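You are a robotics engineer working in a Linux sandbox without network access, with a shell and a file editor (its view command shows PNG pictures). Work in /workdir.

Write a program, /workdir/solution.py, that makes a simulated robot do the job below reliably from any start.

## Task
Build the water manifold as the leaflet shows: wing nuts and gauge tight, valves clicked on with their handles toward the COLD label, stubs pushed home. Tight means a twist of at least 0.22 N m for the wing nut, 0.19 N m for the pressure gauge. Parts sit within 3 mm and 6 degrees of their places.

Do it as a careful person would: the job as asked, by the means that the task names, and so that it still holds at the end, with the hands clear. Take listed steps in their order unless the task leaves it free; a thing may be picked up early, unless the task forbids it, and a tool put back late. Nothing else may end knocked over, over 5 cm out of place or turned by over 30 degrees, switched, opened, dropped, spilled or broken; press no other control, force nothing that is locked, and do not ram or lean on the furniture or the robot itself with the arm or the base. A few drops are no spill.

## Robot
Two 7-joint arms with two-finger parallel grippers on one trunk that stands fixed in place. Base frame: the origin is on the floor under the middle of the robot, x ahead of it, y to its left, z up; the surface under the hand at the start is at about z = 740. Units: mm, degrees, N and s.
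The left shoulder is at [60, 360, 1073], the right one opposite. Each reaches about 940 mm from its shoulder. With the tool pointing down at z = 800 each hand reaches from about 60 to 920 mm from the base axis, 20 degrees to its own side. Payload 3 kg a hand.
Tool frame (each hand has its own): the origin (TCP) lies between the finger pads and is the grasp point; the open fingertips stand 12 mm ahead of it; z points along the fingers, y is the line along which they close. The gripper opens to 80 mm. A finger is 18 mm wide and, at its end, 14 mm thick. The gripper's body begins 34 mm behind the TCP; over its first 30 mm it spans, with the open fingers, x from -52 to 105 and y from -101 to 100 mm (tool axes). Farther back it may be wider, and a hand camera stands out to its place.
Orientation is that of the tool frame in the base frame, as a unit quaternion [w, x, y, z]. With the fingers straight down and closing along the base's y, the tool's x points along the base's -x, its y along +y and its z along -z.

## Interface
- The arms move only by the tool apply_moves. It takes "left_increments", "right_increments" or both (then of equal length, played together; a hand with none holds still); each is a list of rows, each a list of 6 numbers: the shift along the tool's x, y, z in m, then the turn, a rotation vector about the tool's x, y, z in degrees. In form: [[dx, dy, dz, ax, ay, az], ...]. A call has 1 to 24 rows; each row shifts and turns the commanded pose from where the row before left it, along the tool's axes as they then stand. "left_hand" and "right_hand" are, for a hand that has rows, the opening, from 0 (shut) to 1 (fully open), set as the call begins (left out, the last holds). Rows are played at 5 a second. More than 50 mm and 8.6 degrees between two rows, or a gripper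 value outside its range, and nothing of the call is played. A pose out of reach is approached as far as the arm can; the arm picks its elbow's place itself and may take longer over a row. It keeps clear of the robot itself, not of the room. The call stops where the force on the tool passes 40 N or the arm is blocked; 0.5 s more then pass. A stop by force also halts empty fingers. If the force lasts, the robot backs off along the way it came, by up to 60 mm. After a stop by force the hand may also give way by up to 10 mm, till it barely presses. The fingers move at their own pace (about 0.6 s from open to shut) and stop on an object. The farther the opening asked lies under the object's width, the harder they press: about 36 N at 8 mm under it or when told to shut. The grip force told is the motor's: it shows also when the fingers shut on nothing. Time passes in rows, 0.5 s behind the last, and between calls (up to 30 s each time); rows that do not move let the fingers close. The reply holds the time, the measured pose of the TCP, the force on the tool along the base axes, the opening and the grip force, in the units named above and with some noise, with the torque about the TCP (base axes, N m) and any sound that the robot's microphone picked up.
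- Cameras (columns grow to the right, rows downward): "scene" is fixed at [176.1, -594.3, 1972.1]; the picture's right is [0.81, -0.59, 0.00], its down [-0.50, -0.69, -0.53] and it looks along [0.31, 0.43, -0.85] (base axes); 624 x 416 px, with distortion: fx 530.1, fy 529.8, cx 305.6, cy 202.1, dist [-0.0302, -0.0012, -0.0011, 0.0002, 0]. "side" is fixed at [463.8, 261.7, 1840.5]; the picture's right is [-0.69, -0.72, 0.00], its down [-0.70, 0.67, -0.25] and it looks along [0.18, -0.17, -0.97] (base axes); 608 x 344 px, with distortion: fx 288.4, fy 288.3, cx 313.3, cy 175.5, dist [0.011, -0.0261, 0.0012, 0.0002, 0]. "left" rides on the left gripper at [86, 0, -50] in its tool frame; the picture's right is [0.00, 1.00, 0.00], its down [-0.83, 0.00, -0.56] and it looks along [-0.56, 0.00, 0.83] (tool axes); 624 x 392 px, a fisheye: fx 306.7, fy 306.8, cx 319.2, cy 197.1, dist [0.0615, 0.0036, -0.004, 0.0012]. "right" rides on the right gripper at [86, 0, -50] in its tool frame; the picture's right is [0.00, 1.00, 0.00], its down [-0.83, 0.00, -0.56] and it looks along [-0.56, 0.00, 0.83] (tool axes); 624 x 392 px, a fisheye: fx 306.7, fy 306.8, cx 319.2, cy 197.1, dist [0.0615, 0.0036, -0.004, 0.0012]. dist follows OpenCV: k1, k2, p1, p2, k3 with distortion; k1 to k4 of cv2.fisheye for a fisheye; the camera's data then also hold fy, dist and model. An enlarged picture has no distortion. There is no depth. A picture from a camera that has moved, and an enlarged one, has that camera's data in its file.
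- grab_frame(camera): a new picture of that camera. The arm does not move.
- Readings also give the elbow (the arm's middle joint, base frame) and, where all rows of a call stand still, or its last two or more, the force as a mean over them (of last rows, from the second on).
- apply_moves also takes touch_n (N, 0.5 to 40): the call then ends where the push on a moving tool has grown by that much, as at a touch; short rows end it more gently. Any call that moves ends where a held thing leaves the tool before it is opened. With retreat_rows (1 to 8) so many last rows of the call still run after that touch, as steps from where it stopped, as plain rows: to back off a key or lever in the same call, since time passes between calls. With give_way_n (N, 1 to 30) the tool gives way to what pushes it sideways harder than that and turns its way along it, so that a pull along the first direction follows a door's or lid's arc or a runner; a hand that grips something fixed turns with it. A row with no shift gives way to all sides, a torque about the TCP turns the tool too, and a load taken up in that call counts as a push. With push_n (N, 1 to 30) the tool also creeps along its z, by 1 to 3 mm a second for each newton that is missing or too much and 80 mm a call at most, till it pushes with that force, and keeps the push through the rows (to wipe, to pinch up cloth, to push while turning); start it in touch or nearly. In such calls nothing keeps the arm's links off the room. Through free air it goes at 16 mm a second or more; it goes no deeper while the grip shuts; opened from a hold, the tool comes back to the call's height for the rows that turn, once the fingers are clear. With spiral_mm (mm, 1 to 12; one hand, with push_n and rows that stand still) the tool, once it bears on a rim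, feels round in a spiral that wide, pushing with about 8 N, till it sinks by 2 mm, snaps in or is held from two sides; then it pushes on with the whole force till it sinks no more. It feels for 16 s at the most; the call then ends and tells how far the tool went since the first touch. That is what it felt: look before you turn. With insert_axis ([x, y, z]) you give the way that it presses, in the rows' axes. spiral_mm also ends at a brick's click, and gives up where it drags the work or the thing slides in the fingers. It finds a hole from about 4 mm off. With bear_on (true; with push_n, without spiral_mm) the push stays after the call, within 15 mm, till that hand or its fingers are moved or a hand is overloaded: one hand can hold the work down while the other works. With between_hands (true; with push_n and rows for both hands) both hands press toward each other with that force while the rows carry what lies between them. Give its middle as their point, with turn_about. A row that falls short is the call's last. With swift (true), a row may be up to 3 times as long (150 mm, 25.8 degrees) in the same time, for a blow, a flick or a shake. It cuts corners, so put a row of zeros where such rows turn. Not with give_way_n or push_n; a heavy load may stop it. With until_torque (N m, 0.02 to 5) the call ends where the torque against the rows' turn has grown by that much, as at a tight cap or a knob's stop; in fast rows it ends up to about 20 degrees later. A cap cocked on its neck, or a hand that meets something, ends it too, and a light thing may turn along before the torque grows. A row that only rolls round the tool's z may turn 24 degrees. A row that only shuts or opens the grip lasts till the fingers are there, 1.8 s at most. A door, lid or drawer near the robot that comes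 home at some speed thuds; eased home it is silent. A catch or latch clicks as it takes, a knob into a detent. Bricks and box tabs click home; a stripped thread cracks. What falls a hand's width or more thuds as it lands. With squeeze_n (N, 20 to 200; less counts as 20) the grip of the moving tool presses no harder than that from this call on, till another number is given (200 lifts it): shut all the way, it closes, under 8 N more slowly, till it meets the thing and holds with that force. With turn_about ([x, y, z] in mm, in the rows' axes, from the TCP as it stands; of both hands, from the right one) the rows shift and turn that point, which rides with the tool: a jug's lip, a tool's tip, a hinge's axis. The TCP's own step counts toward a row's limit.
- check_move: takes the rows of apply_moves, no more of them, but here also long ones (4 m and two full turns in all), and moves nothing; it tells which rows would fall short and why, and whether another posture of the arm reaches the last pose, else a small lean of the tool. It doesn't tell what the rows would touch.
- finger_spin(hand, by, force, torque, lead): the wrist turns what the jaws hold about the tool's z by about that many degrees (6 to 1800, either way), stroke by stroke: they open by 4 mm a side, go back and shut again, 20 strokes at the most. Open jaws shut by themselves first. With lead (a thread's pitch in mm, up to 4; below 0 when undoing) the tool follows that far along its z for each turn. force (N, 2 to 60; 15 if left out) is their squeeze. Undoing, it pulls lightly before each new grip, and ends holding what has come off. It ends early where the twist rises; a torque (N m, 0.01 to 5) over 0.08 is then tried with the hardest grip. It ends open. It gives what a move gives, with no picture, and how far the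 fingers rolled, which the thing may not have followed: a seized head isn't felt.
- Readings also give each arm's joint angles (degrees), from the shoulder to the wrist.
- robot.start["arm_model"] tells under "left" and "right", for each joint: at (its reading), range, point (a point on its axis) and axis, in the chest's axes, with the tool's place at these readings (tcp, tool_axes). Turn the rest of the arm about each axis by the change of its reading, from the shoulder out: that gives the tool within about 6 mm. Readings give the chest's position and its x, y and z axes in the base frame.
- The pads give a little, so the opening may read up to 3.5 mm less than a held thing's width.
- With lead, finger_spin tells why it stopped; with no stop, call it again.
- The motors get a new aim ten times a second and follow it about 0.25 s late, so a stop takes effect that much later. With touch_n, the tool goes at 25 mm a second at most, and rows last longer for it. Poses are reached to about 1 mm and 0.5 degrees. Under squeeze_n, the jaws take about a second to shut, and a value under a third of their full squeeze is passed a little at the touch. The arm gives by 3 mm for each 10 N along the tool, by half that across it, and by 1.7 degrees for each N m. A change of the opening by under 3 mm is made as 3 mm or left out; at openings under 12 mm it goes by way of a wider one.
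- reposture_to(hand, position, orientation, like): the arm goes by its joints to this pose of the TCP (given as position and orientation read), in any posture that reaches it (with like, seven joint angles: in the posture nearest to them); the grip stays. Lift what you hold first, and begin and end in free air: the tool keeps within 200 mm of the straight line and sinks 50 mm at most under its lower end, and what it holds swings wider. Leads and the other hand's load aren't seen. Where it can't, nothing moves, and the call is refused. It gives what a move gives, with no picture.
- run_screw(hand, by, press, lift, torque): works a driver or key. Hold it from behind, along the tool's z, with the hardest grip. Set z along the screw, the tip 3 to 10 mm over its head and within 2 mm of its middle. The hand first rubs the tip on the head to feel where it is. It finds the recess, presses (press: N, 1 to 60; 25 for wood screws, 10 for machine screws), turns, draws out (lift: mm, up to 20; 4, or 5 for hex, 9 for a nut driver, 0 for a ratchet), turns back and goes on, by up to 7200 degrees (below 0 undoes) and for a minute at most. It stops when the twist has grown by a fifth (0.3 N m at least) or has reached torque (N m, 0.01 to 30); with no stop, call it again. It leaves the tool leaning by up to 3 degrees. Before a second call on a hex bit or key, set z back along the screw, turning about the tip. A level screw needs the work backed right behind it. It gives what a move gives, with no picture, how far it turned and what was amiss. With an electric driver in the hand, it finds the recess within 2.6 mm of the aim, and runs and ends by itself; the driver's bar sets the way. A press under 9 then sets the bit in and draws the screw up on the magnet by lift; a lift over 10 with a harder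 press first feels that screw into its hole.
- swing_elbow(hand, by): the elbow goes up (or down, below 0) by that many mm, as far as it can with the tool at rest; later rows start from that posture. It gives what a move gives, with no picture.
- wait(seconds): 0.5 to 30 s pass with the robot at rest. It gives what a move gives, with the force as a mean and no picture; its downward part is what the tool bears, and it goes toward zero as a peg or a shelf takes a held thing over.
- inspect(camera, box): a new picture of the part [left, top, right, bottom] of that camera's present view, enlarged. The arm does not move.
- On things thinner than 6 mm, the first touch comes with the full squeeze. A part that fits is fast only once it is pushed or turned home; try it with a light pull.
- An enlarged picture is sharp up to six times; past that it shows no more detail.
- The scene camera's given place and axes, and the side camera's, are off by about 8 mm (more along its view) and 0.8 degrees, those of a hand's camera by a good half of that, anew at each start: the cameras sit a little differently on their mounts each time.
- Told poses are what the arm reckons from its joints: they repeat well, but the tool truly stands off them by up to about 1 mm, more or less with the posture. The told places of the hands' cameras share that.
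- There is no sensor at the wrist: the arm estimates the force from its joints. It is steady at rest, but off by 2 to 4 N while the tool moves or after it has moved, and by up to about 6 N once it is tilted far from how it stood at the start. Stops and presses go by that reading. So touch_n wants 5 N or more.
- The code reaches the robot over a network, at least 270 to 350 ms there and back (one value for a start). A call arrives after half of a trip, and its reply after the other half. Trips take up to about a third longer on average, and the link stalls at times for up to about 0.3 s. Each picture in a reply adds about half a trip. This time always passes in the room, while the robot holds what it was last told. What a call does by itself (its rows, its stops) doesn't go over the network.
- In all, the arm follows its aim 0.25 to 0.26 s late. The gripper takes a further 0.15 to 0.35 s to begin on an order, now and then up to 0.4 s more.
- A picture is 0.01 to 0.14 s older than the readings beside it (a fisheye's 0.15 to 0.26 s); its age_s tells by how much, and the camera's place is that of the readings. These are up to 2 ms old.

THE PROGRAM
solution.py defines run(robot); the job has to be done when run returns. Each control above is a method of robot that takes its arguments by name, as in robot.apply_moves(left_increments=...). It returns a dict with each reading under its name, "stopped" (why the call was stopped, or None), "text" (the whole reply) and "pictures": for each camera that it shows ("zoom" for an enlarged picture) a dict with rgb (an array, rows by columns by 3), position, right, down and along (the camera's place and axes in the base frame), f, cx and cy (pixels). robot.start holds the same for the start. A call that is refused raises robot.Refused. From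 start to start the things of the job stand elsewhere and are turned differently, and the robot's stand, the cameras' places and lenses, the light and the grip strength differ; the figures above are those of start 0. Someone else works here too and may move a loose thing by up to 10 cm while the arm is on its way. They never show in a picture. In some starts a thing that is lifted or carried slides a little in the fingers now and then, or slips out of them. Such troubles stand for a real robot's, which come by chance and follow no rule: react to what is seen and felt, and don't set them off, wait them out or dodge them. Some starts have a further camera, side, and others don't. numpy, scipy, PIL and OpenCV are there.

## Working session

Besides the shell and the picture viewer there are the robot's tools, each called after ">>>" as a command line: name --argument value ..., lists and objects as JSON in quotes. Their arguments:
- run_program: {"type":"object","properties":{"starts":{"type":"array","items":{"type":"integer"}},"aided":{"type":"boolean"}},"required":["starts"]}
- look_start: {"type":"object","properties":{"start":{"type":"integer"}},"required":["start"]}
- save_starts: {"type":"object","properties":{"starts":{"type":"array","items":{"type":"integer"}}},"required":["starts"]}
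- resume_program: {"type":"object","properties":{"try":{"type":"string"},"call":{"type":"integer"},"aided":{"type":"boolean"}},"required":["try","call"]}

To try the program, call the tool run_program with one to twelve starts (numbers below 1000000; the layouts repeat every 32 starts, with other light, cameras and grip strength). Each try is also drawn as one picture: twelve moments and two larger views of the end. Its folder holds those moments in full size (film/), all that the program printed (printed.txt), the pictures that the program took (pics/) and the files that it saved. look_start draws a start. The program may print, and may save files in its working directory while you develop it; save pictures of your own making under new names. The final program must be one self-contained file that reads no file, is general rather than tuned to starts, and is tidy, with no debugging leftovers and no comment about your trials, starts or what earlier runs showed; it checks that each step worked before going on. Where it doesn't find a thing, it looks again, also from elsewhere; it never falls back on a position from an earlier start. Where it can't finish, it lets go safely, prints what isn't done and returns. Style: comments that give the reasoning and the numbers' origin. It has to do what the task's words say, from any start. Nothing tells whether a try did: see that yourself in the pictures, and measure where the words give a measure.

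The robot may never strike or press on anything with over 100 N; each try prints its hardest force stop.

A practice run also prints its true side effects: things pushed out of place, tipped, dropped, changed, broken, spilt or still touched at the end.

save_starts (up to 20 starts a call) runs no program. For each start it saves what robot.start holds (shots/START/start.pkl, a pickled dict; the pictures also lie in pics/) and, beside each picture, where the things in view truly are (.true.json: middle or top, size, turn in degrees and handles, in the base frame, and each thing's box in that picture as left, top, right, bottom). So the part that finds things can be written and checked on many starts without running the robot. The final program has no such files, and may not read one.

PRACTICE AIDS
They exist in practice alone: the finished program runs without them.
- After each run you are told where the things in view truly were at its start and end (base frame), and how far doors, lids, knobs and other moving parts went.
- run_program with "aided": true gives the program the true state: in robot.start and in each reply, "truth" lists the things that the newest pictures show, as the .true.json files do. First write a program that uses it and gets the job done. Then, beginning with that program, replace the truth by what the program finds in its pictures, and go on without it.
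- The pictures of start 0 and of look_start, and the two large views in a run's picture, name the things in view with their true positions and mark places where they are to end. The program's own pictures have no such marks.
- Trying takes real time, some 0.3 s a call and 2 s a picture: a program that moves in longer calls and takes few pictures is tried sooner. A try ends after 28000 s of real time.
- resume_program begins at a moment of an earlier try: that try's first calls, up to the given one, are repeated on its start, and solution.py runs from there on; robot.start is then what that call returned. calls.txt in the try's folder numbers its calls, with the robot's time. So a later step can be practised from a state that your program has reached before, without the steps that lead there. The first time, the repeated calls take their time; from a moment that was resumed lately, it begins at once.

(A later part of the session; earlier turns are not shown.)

View /workdir/runs/034_start7/film.png

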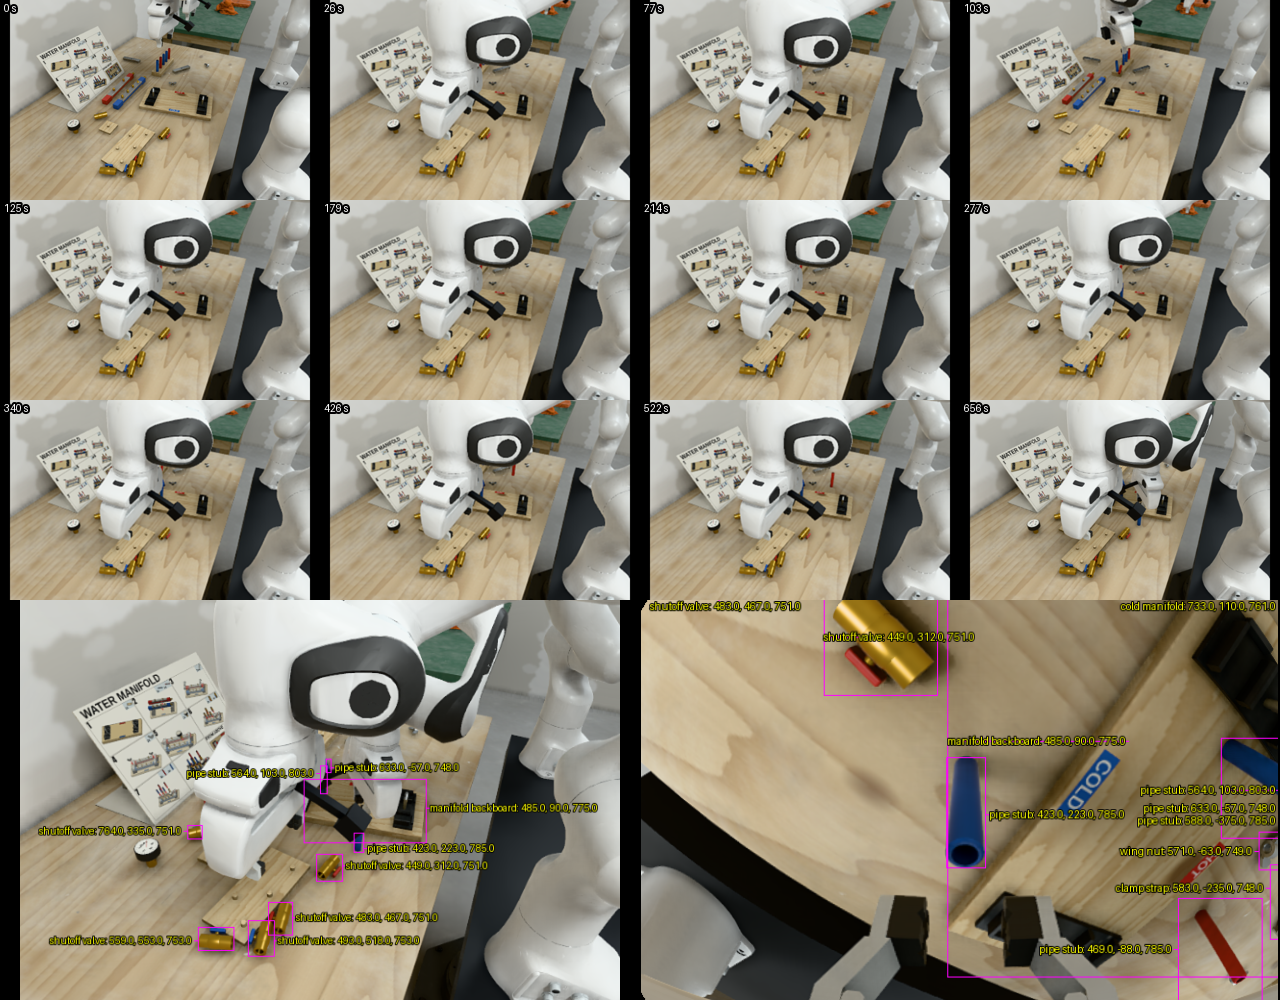

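```bash
cd /workdir && ls && wc -l src/*.py && cat tools/build.sh && ls runs | tail -12
```

```text
old
pics
runs
shots
solution.py
src
start0
tools
v
    88 src/a_geo.py
    99 src/b_shape.py
    87 src/c_parts.py
   262 src/d_vision.py
   124 src/e_things.py
   338 src/f_search.py
    95 src/g_kin.py
   125 src/h_arm.py
   341 src/i_plan.py
   555 src/j_job.py
    86 src/x2.py
    82 src/z_dev.py
  2282 total
#!/bin/bash
# usage: build.sh OUT [extra files]
cd /workdir; out=$1; shift; cat $(ls src/[a-w]_*.py) "$@" > $out
032_start105
032_start72
032_start84
032_start93
033_start102
033_start114
033_start116
033_start98
034_start0
034_start10
034_start3
034_start7
```

```bash
cd /workdir && for s in 7 0; do echo == $s; ls runs/034_start$s | head -20; grep -n -B10 "stopped on its way" runs/034_start$s/log.txt | cut -c1-260 | head -60; done
```

```text
== 7
calls.txt
film
film.png
log.txt
pics
printed.txt
rec.pkl
solution.py
start.pkl
== 0
calls.txt
film
film.png
log.txt
pics
printed.txt
rec.pkl
solution.py
start.pkl
```

```bash
cd /workdir && cat src/a_geo.py src/b_shape.py src/c_parts.py
```

```text
import contextlib
import functools
import itertools

import cv2
import numpy as np
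from scipy.ndimage import grey_dilation
from scipy.spatial import ConvexHull, cKDTree
from scipy.spatial.transform import Rotation as Rot


# ---------------------------------------------------------------------------------------------
# Poses: 4 x 4 matrices in mm, singly or in stacks
# ---------------------------------------------------------------------------------------------

def pose(R=np.eye(3), p=(0, 0, 0)):
    R, p = np.asarray(R, float), np.asarray(p, float)
    T = np.zeros(np.broadcast_shapes(R.shape[:-2], p.shape[:-1]) + (4, 4))
    T[..., :3, :3], T[..., :3, 3], T[..., 3, 3] = R, p, 1
    return T


def shift(x=0, y=0, z=0):
    return pose(p=np.stack(np.broadcast_arrays(x, y, z), -1))


def turn(axis, degrees):
    vector = np.multiply.outer(np.radians(degrees), np.eye(3)['xyz'.index(axis)])
    return pose(Rot.from_rotvec(vector).as_matrix())


def inv(T):
    R = np.swapaxes(T[..., :3, :3], -1, -2)
    return pose(R, -(R @ T[..., :3, 3:])[..., 0])


def apply(T, points):
    points = np.asarray(points, float)
    if points.ndim == 1:
        return T[..., :3, :3] @ points + T[..., :3, 3]
    return points @ np.swapaxes(T[..., :3, :3], -1, -2) + T[..., None, :3, 3]


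def nudge(T, step):
    """T shifted by step[:3] and turned about its own origin by the rotation vector step[3:]."""
    step = np.asarray(step, float)
    return pose(Rot.from_rotvec(step[..., 3:]).as_matrix() @ T[..., :3, :3],
                T[..., :3, 3] + step[..., :3])


def offset(A, B):
    """The step with which nudge takes A to B."""
    R = B[..., :3, :3] @ np.swapaxes(A[..., :3, :3], -1, -2)
    return np.concatenate([B[..., :3, 3] - A[..., :3, 3], Rot.from_matrix(R).as_rotvec()], -1)


def dot(a, b):
    return np.einsum('...i,...i', a, b)


def norm(v):
    return np.sqrt(dot(v, v))


def unit(v):
    return v / np.maximum(norm(v), 1e-12)[..., None]


def angle(a, b):
    return np.degrees(np.arccos(np.clip(dot(unit(a), unit(b)), -1, 1)))


def heading(v):
    return np.degrees(np.arctan2(v[..., 1], v[..., 0]))


def wrap(degrees):
    return (degrees + 180) % 360 - 180


def ramp(value, low, high):
    return np.clip((value - low) / (high - low), 0, 1)


UP = np.array([0., 0, 1])
DOWN = turn('y', 180)       # the tool pointing down, its camera toward the robot


# ---------------------------------------------------------------------------------------------
# Shapes: every thing is a set of convex pieces, each in one colour
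# ---------------------------------------------------------------------------------------------

WOOD, BRASS, RED, BLUE, BLACK, GREY, SEAM, UNSURE = range(8)


def box(x, y, z):
    """Corners of a box; a single number stands for a half width."""
    return np.array(list(itertools.product(*[(-s, s) if np.isscalar(s) else s for s in (x, y, z)])),
                    float)


def lathe(*profile, sides=32):
    """Corners of a round or many-sided piece about z, from (radius, height) pairs."""
    a = np.arange(sides) * 2 * np.pi / sides
    return np.vstack([np.c_[r * np.cos(a), r * np.sin(a), np.full(sides, z)] for r, z in profile])


def rounded(corners, radius):
    """Corners of a box with its edges rounded off."""
    signs = np.sign(corners - corners.mean(0))[:, None]
    eighth = unit(np.array([steps for steps in itertools.product(range(4), repeat=3) if sum(steps) == 3], float))
    return np.vstack(corners[:, None] + radius * signs * (eighth - 1))


def prism(axis, span, *outline):
    """Corners of an outline drawn out along one axis."""
    return np.vstack([np.insert(np.array(outline, float), 'xyz'.index(axis), s, 1) for s in span])


class Shape:
    """Points along the edges and on the skin of a set of (corners, colour) pieces."""

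    def __init__(self, pieces, spacing):
        self.pieces = pieces
        self.hulls = [ConvexHull(corners) for corners, _ in pieces]
        planes = [np.unique(hull.equations.round(6), axis=0) for hull in self.hulls]
        self.first = np.cumsum([0] + [len(p) for p in planes[:-1]])
        self.planes = np.vstack(planes)
        self.corners = np.vstack([corners for corners, _ in pieces])
        self.middle = (self.corners.min(0) + self.corners.max(0)) / 2
        self.radius = norm(self.corners - self.middle).max()
        self.spacing = spacing
        edges, skin = [], []
        for hull, (_, colour) in zip(self.hulls, pieces):
            edges += self._edges(hull, colour)
            skin += self._skin(hull, colour)
        edges, skin = np.vstack(edges), np.vstack(skin)
        edges = edges[self.distance(edges[:, :3]) > -0.15]
        skin = skin[self.distance(skin[:, :3] + 0.05 * skin[:, 3:6]) > 0]
        self.edge, self.tangent, self.side_a, self.side_b, rest = np.split(edges, [3, 6, 9, 12], 1)
        self.length, self.edge_colour = rest[:, 0], rest[:, 1].astype(int)
        self.sharp = angle(self.side_a, self.side_b) > 38
        skin = skin[np.random.default_rng(0).permutation(len(skin))]
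        self.skin, self.normal, self.colour = skin[:, :3], skin[:, 3:6], skin[:, 6].astype(int)

    def _edges(self, hull, colour):
        rows, normals = [], hull.equations[:, :3]
        for i, neighbours in enumerate(hull.neighbors):
            for k, j in enumerate(neighbours):
                if j > i and normals[i] @ normals[j] < 0.9999:
                    a, b = hull.points[np.delete(hull.simplices[i], k)]
                    n = int(np.ceil(norm(b - a) / self.spacing))
                    rest = np.r_[unit(b - a), normals[i], normals[j], norm(b - a) / n, colour]
                    along = (np.arange(n)[:, None] + 0.5) / n
                    rows.append(np.c_[a + along * (b - a), np.tile(rest, (n, 1))])
        return rows

    def _skin(self, hull, colour):
        rng = np.random.default_rng(0)
        a, b, c = hull.points[hull.simplices].transpose(1, 0, 2)
        area = np.cumsum(norm(np.cross(b - a, c - a))) / 2
        marks = np.arange(0.5, max(1, area[-1] / self.spacing ** 2)) * self.spacing ** 2
        face = np.minimum(np.searchsorted(area, marks), len(area) - 1)
        w = rng.dirichlet([1, 1, 1], len(face))
        points = w[:, :1] * a[face] + w[:, 1:2] * b[face] + w[:, 2:] * c[face]
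        return [np.c_[points, hull.equations[face, :3], np.full(len(face), colour)]]

    def distance(self, points):
        """Roughly how far points lie outside the shape; below 0 inside."""
        heights = points @ self.planes[:, :3].T + self.planes[:, 3]
        return np.maximum.reduceat(heights, self.first, 1).min(1)

    def hides(self, points, eye, swell=-0.2):
        """Which lines from the points to the eye pass through a piece."""
        heights = points @ self.planes[:, :3].T + self.planes[:, 3] - swell
        rates = (eye - points) @ self.planes[:, :3].T
        crossing = -heights / np.where(np.abs(rates) < 1e-9, 1e-9, rates)
        enter = np.maximum.reduceat(np.where(rates < 0, crossing, 0), self.first, 1)
        leave = np.minimum.reduceat(np.where(rates >= 0, crossing, 1), self.first, 1)
        return (np.maximum(enter, 0) < np.minimum(leave, 1)).any(1)

    def outline(self, eye):
        """The edge points that face an eye, and which of them lie on a piece's rim."""
        a = ((eye - self.edge) * self.side_a).sum(1) > 0
        b = ((eye - self.edge) * self.side_b).sum(1) > 0
        facing = np.flatnonzero((a != b) | (a & b & self.sharp))
        return facing, (a != b)[facing]
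# ---------------------------------------------------------------------------------------------
# The parts, as measured in close pictures (mm). Each stands upright on z = 0 of its own frame.
# ---------------------------------------------------------------------------------------------

# On the board, x points to the inlets and y to the HOT label.
LANE, STUD, CRADLE_FLOOR, STUD_TOP = 42, 122, 24, 71
BAR, PORT_TOP = 28, 42                  # a manifold's square body and the top of its ports
PORTS = {BLUE: (-75, -25, 25), RED: (-50, 50)}
GAUGE_PORT = 79


def mouth(radius, z, outward):
    """The rim of a hole, as a wafer that only lends its edge to the fit."""
    return lathe((radius, z), (radius, z + 0.25 * outward)), UNSURE


def board_shape():
    pieces = [(box(170, 85, (0, 18)), WOOD),
              (box(24.7, (-81, -67.3), (18, 18.3)), BLUE), (box(24.7, (67.3, 81), (18, 18.3)), RED)]
    wall = prism('x', (102, 138), (14.6, 24), (14.6, 32), (17.5, 36), (21, 36), (21, 24))
    stop = prism('y', (-14, 14), (140.3, 24), (140.3, 25.7), (143, 29), (147, 29), (147, 24))
    for end in ([1, 1, 1], [-1, 1, 1]):
        pieces.append((box((102, 147), 70, (18, CRADLE_FLOOR)) * end, BLACK))
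        pieces.append(((lathe((4, 24), (4, 70), (3, STUD_TOP)) + [STUD, 0, 0]) * end, UNSURE))
        pieces += [((corners + [0, y, 0]) * end, BLACK)
                   for y in (LANE, -LANE) for corners in (wall, wall * [1, -1, 1], stop)]
    return Shape(pieces, 5)


def manifold_shape(colour):
    """The inlet is at the +x end."""
    section = [(y * a, 14 + z * b) for a, b in ((14, 12.7), (12.7, 14)) for y in (1, -1) for z in (1, -1)]
    lengthwise = shift(z=14) @ turn('y', 90)
    port = lambda x, r: (lathe((r, 27), (r, PORT_TOP - 1.4), (r - 1.4, PORT_TOP)) + [x, 0, 0], BRASS)
    return Shape([(box((98.7, 140), 14.1, (0, BAR)), colour), (box((-140, -94.7), 14.1, (0, BAR)), colour),
                  (prism('x', (-94.7, 98.7), *section), GREY), (box((-94.7, 98.7), 14.1, (9, 19)), colour),
                  (apply(lengthwise, lathe((9.5, 140), (9.5, 149.5), sides=6)), BRASS),
                  (apply(lengthwise, lathe((7.5, 149.5), (7.5, 163), (6.5, 164))), BRASS)]
                 + [port(x, 6.2) for x in PORTS[colour]] + [port(GAUGE_PORT, 6)] * (colour == BLUE), 3.5)


def strap_shape():
    """Its length lies along y; the legs are bevelled to slip over the manifolds."""
    leg = prism('x', (-12, 12), (56.7, 11), (61, 11), (61, 0), (60, 0), (56.7, 4))
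    return Shape([(box(12, 61, (11, 16)), GREY), (leg, GREY), (leg * [1, -1, 1], GREY),
                  mouth(4.8, 16, 1)], 2.5)


def stub_shape(colour):
    return Shape([(lathe((6.5, 0), (7.8, 1.5), (7.8, 88.5), (6.5, 90)), colour),
                  mouth(5.5, 90, 1), mouth(5.5, 0, -1)], 2.5)


def valve_shape(colour):
    """The narrow bore is below, the wide one above, and the handle on the -y side."""
    stem = apply(shift(z=26) @ turn('x', 90), lathe((3.3, 10), (3.3, 18), sides=16))
    belly = lathe((11, 13), (12.4, 20), (12.7, 26), (12.4, 31), (11.5, 40))
    return Shape([(lathe((11.5, 0), (11.5, 20)), BRASS), (belly, BRASS), (lathe((12, 30), (12, 56)), BRASS),
                  (stem, BRASS), (rounded(box(4.8, (-24.1, -17.4), (12.4, 40)), 1.6), colour),
                  mouth(8, 0, -1), mouth(9.7, 56, 1)], 2)


def nut_shape():
    wing = prism('y', (-2, 2), (7.5, 2), (12, 2), (21.8, 12.5), (21.8, 22), (13, 22), (7.5, 11))
    return Shape([(lathe((8.9, 0), (8.9, 11)), GREY), (wing, GREY), (wing * [-1, 1, 1], GREY),
                  mouth(4.3, 11, 1), mouth(4.8, 0, -1)], 1.5)


def gauge_shape():
    return Shape([(lathe((10.5, 0), (10.5, 13)), BRASS), (lathe((10, 13), (10, 30)), BRASS),
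                  (lathe((22, 30), (25, 33), (25, 51), (24, 52)), BLACK),
                  (lathe((23.4, 52), (23.4, 52.3)), GREY), mouth(7, 0, -1)], 2.5)


def peg_board_shape(x, y, *pegs):
    return Shape([(box(x, y, (0, 9.7)), WOOD)]
                 + [(lathe((5, 9.7), (5, 20), sides=16) + [*at, 0], WOOD) for at in pegs], 3)


def rack_shape():
    return Shape([(box(112, 25, (0, 33)), WOOD)], 4)


def leaflet_shape():
    """A tent card whose face leans back by 20 degrees."""
    return Shape([(prism('y', (-214, 214), (-100, 0), (12, 310), (-94, 0)), GREY),
                  (prism('y', (-214, 214), (-94, 0), (12, 310), (96, 0)), UNSURE)], 10)
```

```bash
cd /workdir && cat src/d_vision.py src/e_things.py
```

```text
# ---------------------------------------------------------------------------------------------
# Seeing: a coarse search by colour, then a fit of the shape's edges to the pictures
# ---------------------------------------------------------------------------------------------

# The hand camera's nominal place in the tool frame.
CAMERA = pose(np.transpose([[0, 1, 0], [-0.827, 0, -0.5622], [-0.5622, 0, 0.827]]), [86.3, 0, -51])


def tints(rgb):
    """Red over green, green over blue and brightness, as logarithms: light only adds to them."""
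    logs = np.log(cv2.GaussianBlur(rgb.astype(np.float32), (0, 0), 0.8) + 8)
    return logs[..., 0] - logs[..., 1], logs[..., 1] - logs[..., 2], logs.mean(2)


def sample(image, uv):
    uv = uv.astype(np.float32)
    return cv2.remap(image, uv[..., 0], uv[..., 1], cv2.INTER_LINEAR)


class View:
    """One enlarged picture of a hand camera; these have no distortion."""

    def __init__(self, picture, arm):
        self.arm = arm
        self.told = pose(np.transpose([picture['right'], picture['down'], picture['along']]),
                         picture['position'])
        self.f, self.centre = picture['f'], np.array([picture['cx'], picture['cy']])
        self.slack = np.zeros(3)        # how far the arm truly stood off its told pose
        self.rgb = picture['rgb']
        smooth = cv2.GaussianBlur(self.rgb.astype(np.float32), (0, 0), 0.9)
        self.slopes = [cv2.Sobel(smooth, -1, *d) / 8 for d in ((1, 0), (0, 1))]
        self.opening = arm.opening
        self.cover_fingers()
        self.maps = self._classify()

    def cover_fingers(self):
        self.free = np.zeros(self.rgb.shape[:2], np.float32)
        self.free[3:-3, 3:-3] = 1
        for corners in finger_corners(self.opening):
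            self.paint(self.free, apply(self.tool, corners), 0, int(1.5 + self.f / 60))

    @property
    def camera(self):
        return shift(*self.slack) @ self.told @ self.arm.mount

    @property
    def tool(self):
        return shift(*self.slack) @ self.told @ inv(CAMERA)

    def _classify(self):
        """How much each pixel looks like each colour. The bench's wood is the reference, which
        takes out the camera's cast and exposure; the ramps lie midway between the colours."""
        red, yellow, light = tints(self.rgb)
        if self.arm.wood is None:
            self.arm.wood = np.median(red[self.free > 0]), np.median(yellow[self.free > 0])
        red, yellow = red - self.arm.wood[0], yellow - self.arm.wood[1]
        woody = (np.abs(red) < 0.07) & (np.abs(yellow) < 0.12) & (light > 4.2)
        light = light - (np.median(light[woody]) if woody.sum() > 2000 else 5.05)
        maps = np.zeros((8,) + light.shape, np.float32)
        maps[RED] = ramp(red, 0.3, 0.55)
        maps[BLUE] = ramp(-yellow, 0.33, 0.5) * ramp(-red, 0.1, 0.25)
        maps[BRASS] = ramp(yellow + 0.55 * np.maximum(light, -1.1), 0.15, 0.4) * (1 - maps[RED])
        plain = 1 - maps[[RED, BLUE, BRASS]].max(0)
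        maps[BLACK] = ramp(-light - 0.7 * np.maximum(yellow, -0.2), 0.55, 0.85) * plain
        maps[BLACK] *= 1 - ramp(yellow + 0.5 * light, -0.35, -0.15)
        # Wood grows more colourful in the shade, so there a smaller lack of colour means grey.
        maps[GREY] = ramp(-red - yellow - 0.22 * np.clip(light, -0.8, 0), 0.1, 0.2) * plain * (1 - maps[BLACK])
        maps[WOOD] = plain * (1 - maps[BLACK]) * (1 - maps[GREY])
        # Wood on wood shows only by a seam of shadow.
        steep = np.hypot(*[np.abs(s).mean(2) for s in self.slopes])
        pure = cv2.erode(plain * (1 - maps[GREY]), np.ones((5, 5)))
        maps[SEAM] = cv2.GaussianBlur(cv2.dilate(ramp(steep, 3, 10) * pure, np.ones((3, 3))), (0, 0), 1)
        return maps

    def project(self, points):
        local = apply(inv(self.camera), points)
        depth = np.maximum(local[..., 2], 1)
        return self.f * local[..., :2] / depth[..., None] + self.centre, depth

    def paint(self, image, corners, value, grow=0):
        uv = np.clip(self.project(corners)[0], -9000, 9000).round().astype(np.int32)
        rim = cv2.convexHull(uv)
        cv2.fillConvexPoly(image, rim, value)
        if grow:
            cv2.polylines(image, [rim], True, value, 2 * grow + 1)

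    def shows(self, point, radius=0):
        uv, depth = self.project(point)
        margin = radius * self.f / depth
        return depth > 30 and (uv > -margin).all() and (uv < self.rgb.shape[1::-1] + margin).all()


def sight_fingers(views):
    """A first measure of where a camera sits, good to 1 mm: the two black patches that stay put
    in like views from several places are the open fingertips."""
    view = views[0]
    dark = np.uint8(np.median([v.maps[BLACK] for v in views], 0) > 0.5)
    dark = cv2.morphologyEx(dark, cv2.MORPH_OPEN, np.ones((9, 9)))
    _, _, sizes, middles = cv2.connectedComponentsWithStats(dark)
    middles = middles[1 + np.argsort(-sizes[1:, cv2.CC_STAT_AREA])[:2]]
    rays = np.c_[(middles[np.argsort(middles[:, 0])] - view.centre) / view.f, np.ones(len(middles))]
    tips = apply(inv(CAMERA), [[-1.6, -46, 2.3], [-1.6, 46, 2.3]])
    if len(rays) == 2:
        place = tips.mean(0) - rays.mean(0) * norm(tips[1] - tips[0]) / norm(rays[1] - rays[0])
        if norm(place) < 25:
            view.arm.mount = shift(*place)
    for view in views:
        view.cover_fingers()


def in_sight(points, thing, view, others):
    """Which points of a thing are in the picture, hidden by no finger, no other thing and not by itself."""
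    eye = view.camera[:3, 3]
    spread = lambda t: np.degrees(np.arcsin(min(1, t.shape.radius / norm(t.middle - eye))))
    seen = sample(view.free, view.project(points)[0][None])[0] > 0.99
    for other in dict.fromkeys([thing, *others]):
        if angle(other.middle - eye, thing.middle - eye) < spread(other) + spread(thing):
            into, swell = inv(other.T), -0.2 if other is thing else 0.3
            seen[seen] = ~other.shape.hides(apply(into, points[seen]), apply(into, eye), swell)
    return seen


class EdgeSearch:
    """The edges of the picture that lie across a thing's outline, within reach mm of it.
    J tells how the outline moves in the picture as the thing shifts, and turns about the pivot."""

    def __init__(self, thing, view, others, reach, pivot):
        shape, camera = thing.shape, view.camera
        seen, rim = shape.outline(apply(inv(thing.T), camera[:3, 3]))
        points = apply(thing.T, shape.edge[seen])
        uv, depth = view.project(points)
        keep = in_sight(points, thing, view, others) if len(seen) else np.zeros(0, bool)
        self.count = keep.sum()
        if not self.count:
            return
        seen, rim, points, uv, depth = seen[keep], rim[keep], points[keep], uv[keep], depth[keep]
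        R = thing.T[:3, :3]
        along = view.project(points + shape.tangent[seen] @ R.T)[0] - uv
        across = unit(along)[:, ::-1] * [1, -1]
        outward = view.project(points + (shape.side_a + shape.side_b)[seen] @ R.T)[0] - uv
        across *= np.where((outward * across).sum(1) < 0, -1, 1)[:, None]
        self.scale = view.f / np.median(depth)
        # Each sample counts by the length of edge that it stands for.
        self.weight = np.minimum(norm(along) * shape.length[seen] / 4, 1.5)
        self.points = points
        # The shift of an edge in the picture for a shift of its point in the room.
        self.rate = np.c_[across * view.f, -((uv - view.centre) * across).sum(1)] / depth[:, None]
        self.rate = self.rate @ camera[:3, :3].T

        self.span = int(max(reach * self.scale, 3)) + 2
        steps = np.arange(-self.span, self.span + 1)
        line = uv[:, None] + steps[:, None] * across[:, None]
        gx, gy = (sample(s, line) for s in view.slopes)
        nx, ny = across.T[:, :, None, None]
        steep = norm(gx * nx + gy * ny)
        left, mid, right = steep[:, :-2], steep[:, 1:-1], steep[:, 2:]
        strength = np.maximum(mid - norm(gx * ny - gy * nx)[:, 1:-1] - 1, 0)
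        strength *= (mid >= left) & (mid > right) & (sample(view.free, line)[:, 1:-1] > 0.99)
        where = steps[1:-1] + 0.5 * (left - right) / np.minimum(left - 2 * mid + right, -1e-6)
        merit = strength / (strength + 4)
        # On a rim the true edge has the piece's own colour inside and another outside.
        # A search that reaches far would meet too many other edges, so it takes only these.
        colours, doubt = shape.edge_colour[seen], 0.45 * (reach < 9)
        belief = np.full_like(merit, float(reach < 9))
        for colour in set(colours[rim]) - {WOOD, UNSURE}:
            rows = rim & (colours == colour)
            out = 2 * across[rows, None]
            inner, outer = (sample(view.maps[colour], line[rows, 1:-1] + s) for s in (-out, out))
            belief[rows] = doubt + (1 - doubt) * ramp(inner - outer, 0, 0.5)
        merit *= belief
        best = np.argsort(-merit, 1)[:, :5]
        self.where, self.merit, strength = (np.take_along_axis(a, best, 1) for a in (where, merit, strength))
        self.strong = strength / (strength + 1.5)
        self.J = np.c_[self.rate, np.cross(points - pivot, self.rate)]

    def match(self, moved, width):
        """For each sample, once moved by so many pixels: its edge, and how much to trust it."""
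        trust = self.merit / (1 + ((self.where - moved[..., None]) / width) ** 2) ** 2
        best = trust.argmax(-1)
        return self.where[np.arange(self.count), best], trust.max(-1) * self.weight

    def support(self):
        """How much of the outline lies on an edge, and how much outline there is."""
        near = np.exp(-(self.where / (0.9 + 0.25 * self.scale)) ** 2)
        return ((self.strong * near).max(1) * self.weight).sum(), self.weight.sum()


def searches_for(thing, views, others, reach):
    parts = [thing, *thing.riders]
    found = [(view, EdgeSearch(part, view, [*parts, *others], reach, thing.middle))
             for part in parts for view in views if view.shows(part.middle, part.shape.radius)]
    return [(view, s) for view, s in found if s.count]


def snap(thing, views, others, reach):
    """Moves the thing to the best of many short fits. One alone may catch on a parallel edge."""
    searches = [s for _, s in searches_for(thing, views, others, reach)]
    # The starts are spread so that the outline moves by about half the reach in each of them.
    motion = np.vstack([s.J / s.scale for s in searches] + [np.zeros((1, 6))])
    narrowness = np.diag(thing.give ** -2) + motion.T @ motion / len(motion) / (reach / 3) ** 2
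    steps = np.random.default_rng(0).normal(size=(40, 6)) @ np.linalg.inv(np.linalg.cholesky(narrowness))
    steps *= np.linspace(0, 1.2, 40)[:, None]
    for narrowing in (0.3, 0.3, 0.2, 0.2, 0.12, 0.12, 0.06):
        H, g = np.tile(np.diag(thing.give ** -2), (len(steps), 1, 1)), np.zeros_like(steps)
        score = -((steps / thing.give) ** 2).sum(1) / 2
        for s in searches:
            width = max(narrowing * reach * s.scale, 1.5)
            target, trust = s.match(steps @ s.J.T, width)
            weighted = s.J.T * trust[:, None] / max(1.5, width / 2) ** 2
            H += weighted @ s.J
            g += (weighted @ target[..., None])[..., 0]
            score += trust.sum(1)
        steps = np.linalg.solve(H, g[..., None])[..., 0]
    thing.budge(steps[score.argmax()])


def fit(things, views, others=(), reaches=(2, 1), slack=0.5, calibrate=False):
    """Moves the things till their outlines lie on the edges in all views (Gauss-Newton).

    A thing's give says how far it may leave its pose. Each view may be off by slack mm, the arm's
    own error; with calibrate, the cameras' mounts are found as well."""
    arms = list(dict.fromkeys(view.arm for view in views)) if calibrate else []
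    slacks, mounts = 6 * len(things), 6 * len(things) + 3 * len(views)
    prior = np.concatenate([thing.give for thing in things] + [np.full(3 * len(views), slack)]
                           + [[1, 1, 1, 0.01, 0.01, 0.01]] * len(arms)) ** -2.0
    drift = np.zeros(len(prior))
    drift[slacks:mounts] = np.ravel([view.slack for view in views])
    for reach in reaches:
        terms = []
        for i, thing in enumerate(things):
            for view, s in searches_for(thing, views, [*things, *others], reach):
                index = [6 * i + np.arange(6), slacks + 3 * views.index(view) + np.arange(3)]
                J = [s.J, -s.rate]
                if calibrate:
                    index.append(mounts + 6 * arms.index(view.arm) + np.arange(6))
                    lever = np.cross(s.points - view.camera[:3, 3], s.rate)
                    J += [-s.rate @ view.told[:3, :3], -lever @ view.told[:3, :3]]
                terms.append((s, np.concatenate(index), np.hstack(J)))
        step = np.zeros(len(prior))
        for narrowing in (0.6, 0.6, 0.45, 0.45, 0.3, 0.3):
            H, g = np.diag(prior), -prior * drift
            for s, index, J in terms:
                width = max(narrowing * reach * s.scale, 1.3)
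                target, trust = s.match(J @ step[index], width)
                # Neighbouring samples share their errors, so each counts as 1.5 px uncertain.
                weighted = J.T * trust / max(1.5, width / 2) ** 2
                H[np.ix_(index, index)] += weighted @ J
                g[index] += weighted @ target
            step = np.linalg.solve(H, g)
        drift += step
        for i, thing in enumerate(things):
            thing.budge(step[6 * i:6 * i + 6])
        for j, view in enumerate(views):
            view.slack = view.slack + step[slacks + 3 * j:slacks + 3 * j + 3]
        for k, arm in enumerate(arms):
            arm.mount = nudge(arm.mount, step[mounts + 6 * k:mounts + 6 * k + 6])


def edge_score(thing, views, others=()):
    """The share of the thing's visible outline that lies on edges in the pictures."""
    hit, length = sum((s.support() for _, s in searches_for(thing, views, others, 0.5)), np.array([0, 10]))
    return hit / length


# ---------------------------------------------------------------------------------------------
# Kinds of things: how they can lie, and where the fingers can pinch them
# ---------------------------------------------------------------------------------------------

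TABLE = 740
ROUND = range(0, 360, 15)
PLAY = 10       # the fingers open this much wider than what they take


class Pinch:
    """A point between two faces that lie width apart along the y of frame. A round one can be
    pinched from any side about the frame's z. The cost says how little it is liked. aligns: whether
    fingers that come askew turn the thing into line as they shut."""

    def __init__(self, frame, width, cost=0, sides=(0, 180), play=PLAY, aligns=False):
        self.frame, self.width, self.cost, self.sides = frame, width, cost, sides
        self.opening, self.aligns = width + play, aligns


class Kind:
    """rests: how it lies on a level top; leans: how else it is found, propped on something;
    lifts: how far above the bench; tips: how else it may be set down, to roll into a rest by itself.
    twins: the turns about its z after which it looks the same; doubles: the moves after which it
    nearly does; reversible: whether either end may be the lower."""

    def __init__(self, name, shape, count=1, rests=(np.eye(4),), pinches=(), leans=(), lifts=(0,),
                 twins=(0,), doubles=(), tips=(), reversible=False):
        self.name, self.shape, self.count, self.pinches, self.lifts = name, shape, count, pinches, lifts
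        self.twins, self.doubles = turn('z', twins), doubles
        self.round = twins is ROUND
        # The moves that make another hold of a hold; a round thing is held with its y across the jaws.
        self.swaps = turn('z', [0, 180]) if self.round else self.twins
        if reversible:
            self.swaps = np.vstack([self.swaps, self.swaps @ shift(*2 * shape.middle) @ turn('y', 180)])
        self.rests, self.leans, self.tips = ([self.grounded(R @ shift(*-shape.middle), 0) for R in turns]
                                             for turns in (rests, leans, tips))
        self.puts = self.rests + self.tips

    def grounded(self, T, level):
        return shift(z=level - apply(T, self.shape.corners)[..., 2].min(-1)) @ T

    def righting(self, T):
        """The number of the rest that is nearest to T, and the rotation vector that leads to it."""
        ups = np.array([(T @ self.twins)[:, :3, :3] @ rest[2, :3] for rest in self.rests])
        rest, twin = np.unravel_index(ups[..., 2].argmax(), ups.shape[:2])
        return rest, unit(np.cross(ups[rest, twin], UP)) * np.radians(angle(ups[rest, twin], UP))


def manifold_kind(name, colour):
    bar = [Pinch(shift(x, 0, 14) @ turn('x', roll), BAR, abs(x) / 40)
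           for x in (0, -25, 25, -50, 50) for roll in (0, 90)]
    ports = [Pinch(shift(x, 0, 35) @ turn('z', 90), 12.4, 2 + abs(x) / 40) for x in PORTS[colour]]
    return Kind(name, manifold_shape(colour), 1, turn('x', [0, 90, -90]), bar + ports,
                doubles=[turn('z', 180)])


def valve_kind(name, colour):
    # Lying, it rolls till the handle touches, 107 degrees from the top, unless something stops it.
    lying = lambda roll, pitch=2: turn('y', pitch) @ turn('x', roll) @ turn('y', 90) @ turn('z', -90)
    body = [Pinch(shift(z=z), 24, cost, ROUND, aligns=True)
            for z, cost in ((3, 1), (8, 1), (28, 0.5), (48, 0), (52, 0.3), (55, 0.7))]
    ends = Pinch(shift(z=28) @ turn('x', 90), 56, 1.5)
    leans = [lying(roll) for roll in (165, 70, 10)] + [lying(roll, pitch) for roll in (120, 80) for pitch in (14, -14)]
    return Kind(name, valve_shape(colour), len(PORTS[colour]), [np.eye(4), lying(107), lying(-107)],
                body + [ends], leans, (0, 10), tips=[lying(roll * side) for roll in (25, 45, 65, 85, 125, 145) for side in (1, -1)],
                doubles=[shift(z=56) @ turn('y', 180), *turn('z', [45, -45, 110, -110, 180])])


def stub_kind(name, colour):
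    return Kind(name, stub_shape(colour), len(PORTS[colour]), turn('y', [0, 90]),
                [Pinch(shift(z=z), 15.6, cost, ROUND) for z, cost in ((8, 0), (45, 1), (82, 0))],
                turn('y', [70, 45, 20]), (0, 8), ROUND, reversible=True)


BOARD = Kind('board', board_shape())
MANIFOLD = {BLUE: manifold_kind('cold manifold', BLUE), RED: manifold_kind('hot manifold', RED)}
VALVE = {BLUE: valve_kind('blue valve', BLUE), RED: valve_kind('red valve', RED)}
STUB = {BLUE: stub_kind('blue stub', BLUE), RED: stub_kind('red stub', RED)}
STRAP = Kind('strap', strap_shape(), 2, turn('y', [0, 90, 180]),
             [Pinch(shift(0, y, 13.5) @ turn('z', 90), 24, abs(y) / 40, aligns=True)
              for y in (0, -20, 20, -40, 40)], twins=(0, 180))
# The nut is pinched across its hub, from wing tip to wing tip, or with one finger between the wings.
NUT = Kind('wing nut', nut_shape(), 2, turn('x', [0, 90, 122, 180]),
           [Pinch(shift(z=8), 17.8), Pinch(shift(z=17) @ turn('z', 90), 43.6, 0.5),
            Pinch(shift(z=7) @ turn('x', 90), 14, 2, play=28, aligns=True)], twins=(0, 180))
GAUGE = Kind('gauge', gauge_shape(), 1, turn('y', [0, 180, 66, 90]),
             [Pinch(shift(z=43), 50, 0, ROUND), Pinch(shift(z=7), 21, 1, ROUND),
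              Pinch(shift(z=18), 20, 1, ROUND)], turn('y', [155, 20]), (0, 10), ROUND)
LEAFLET = Kind('leaflet', leaflet_shape())
RACK = Kind('rack', rack_shape())
PEG_BOARD = Kind('peg board', peg_board_shape(110, 50, (-80, 26), (0, 26), (80, 26), (-40, -26), (40, -26)))
STAND = Kind('gauge stand', peg_board_shape(30, 30, (0, 0)), twins=(0, 90, 180, 270))

# How far a thing may be from where it is believed to be: mm along, and radians about, the base axes.
LOOSE = np.array([10, 10, 6, 0.4, 0.4, 0.4])
FLAT = np.array([10, 10, 0.3, 0.002, 0.002, 0.3])


class Thing:
    def __init__(self, kind, T, give=LOOSE):
        self.kind, self.shape, self.T, self.give = kind, kind.shape, T, give
        self.riders = []        # the things fitted to it, which move with it
        self.places = []        # where it has been set down

    @property
    def middle(self):
        return apply(self.T, self.shape.middle)

    def put(self, T):
        move = T @ inv(self.T)
        for rider in self.riders:
            rider.T = move @ rider.T
        self.T = T

    def budge(self, step):
        self.put(nudge(self.T @ shift(*self.shape.middle), step) @ shift(*-self.shape.middle))

    def copy(self, T, give):
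        twin = Thing(self.kind, self.T, give)
        twin.riders = [Thing(rider.kind, rider.T) for rider in self.riders]
        twin.put(T)
        return twin
```

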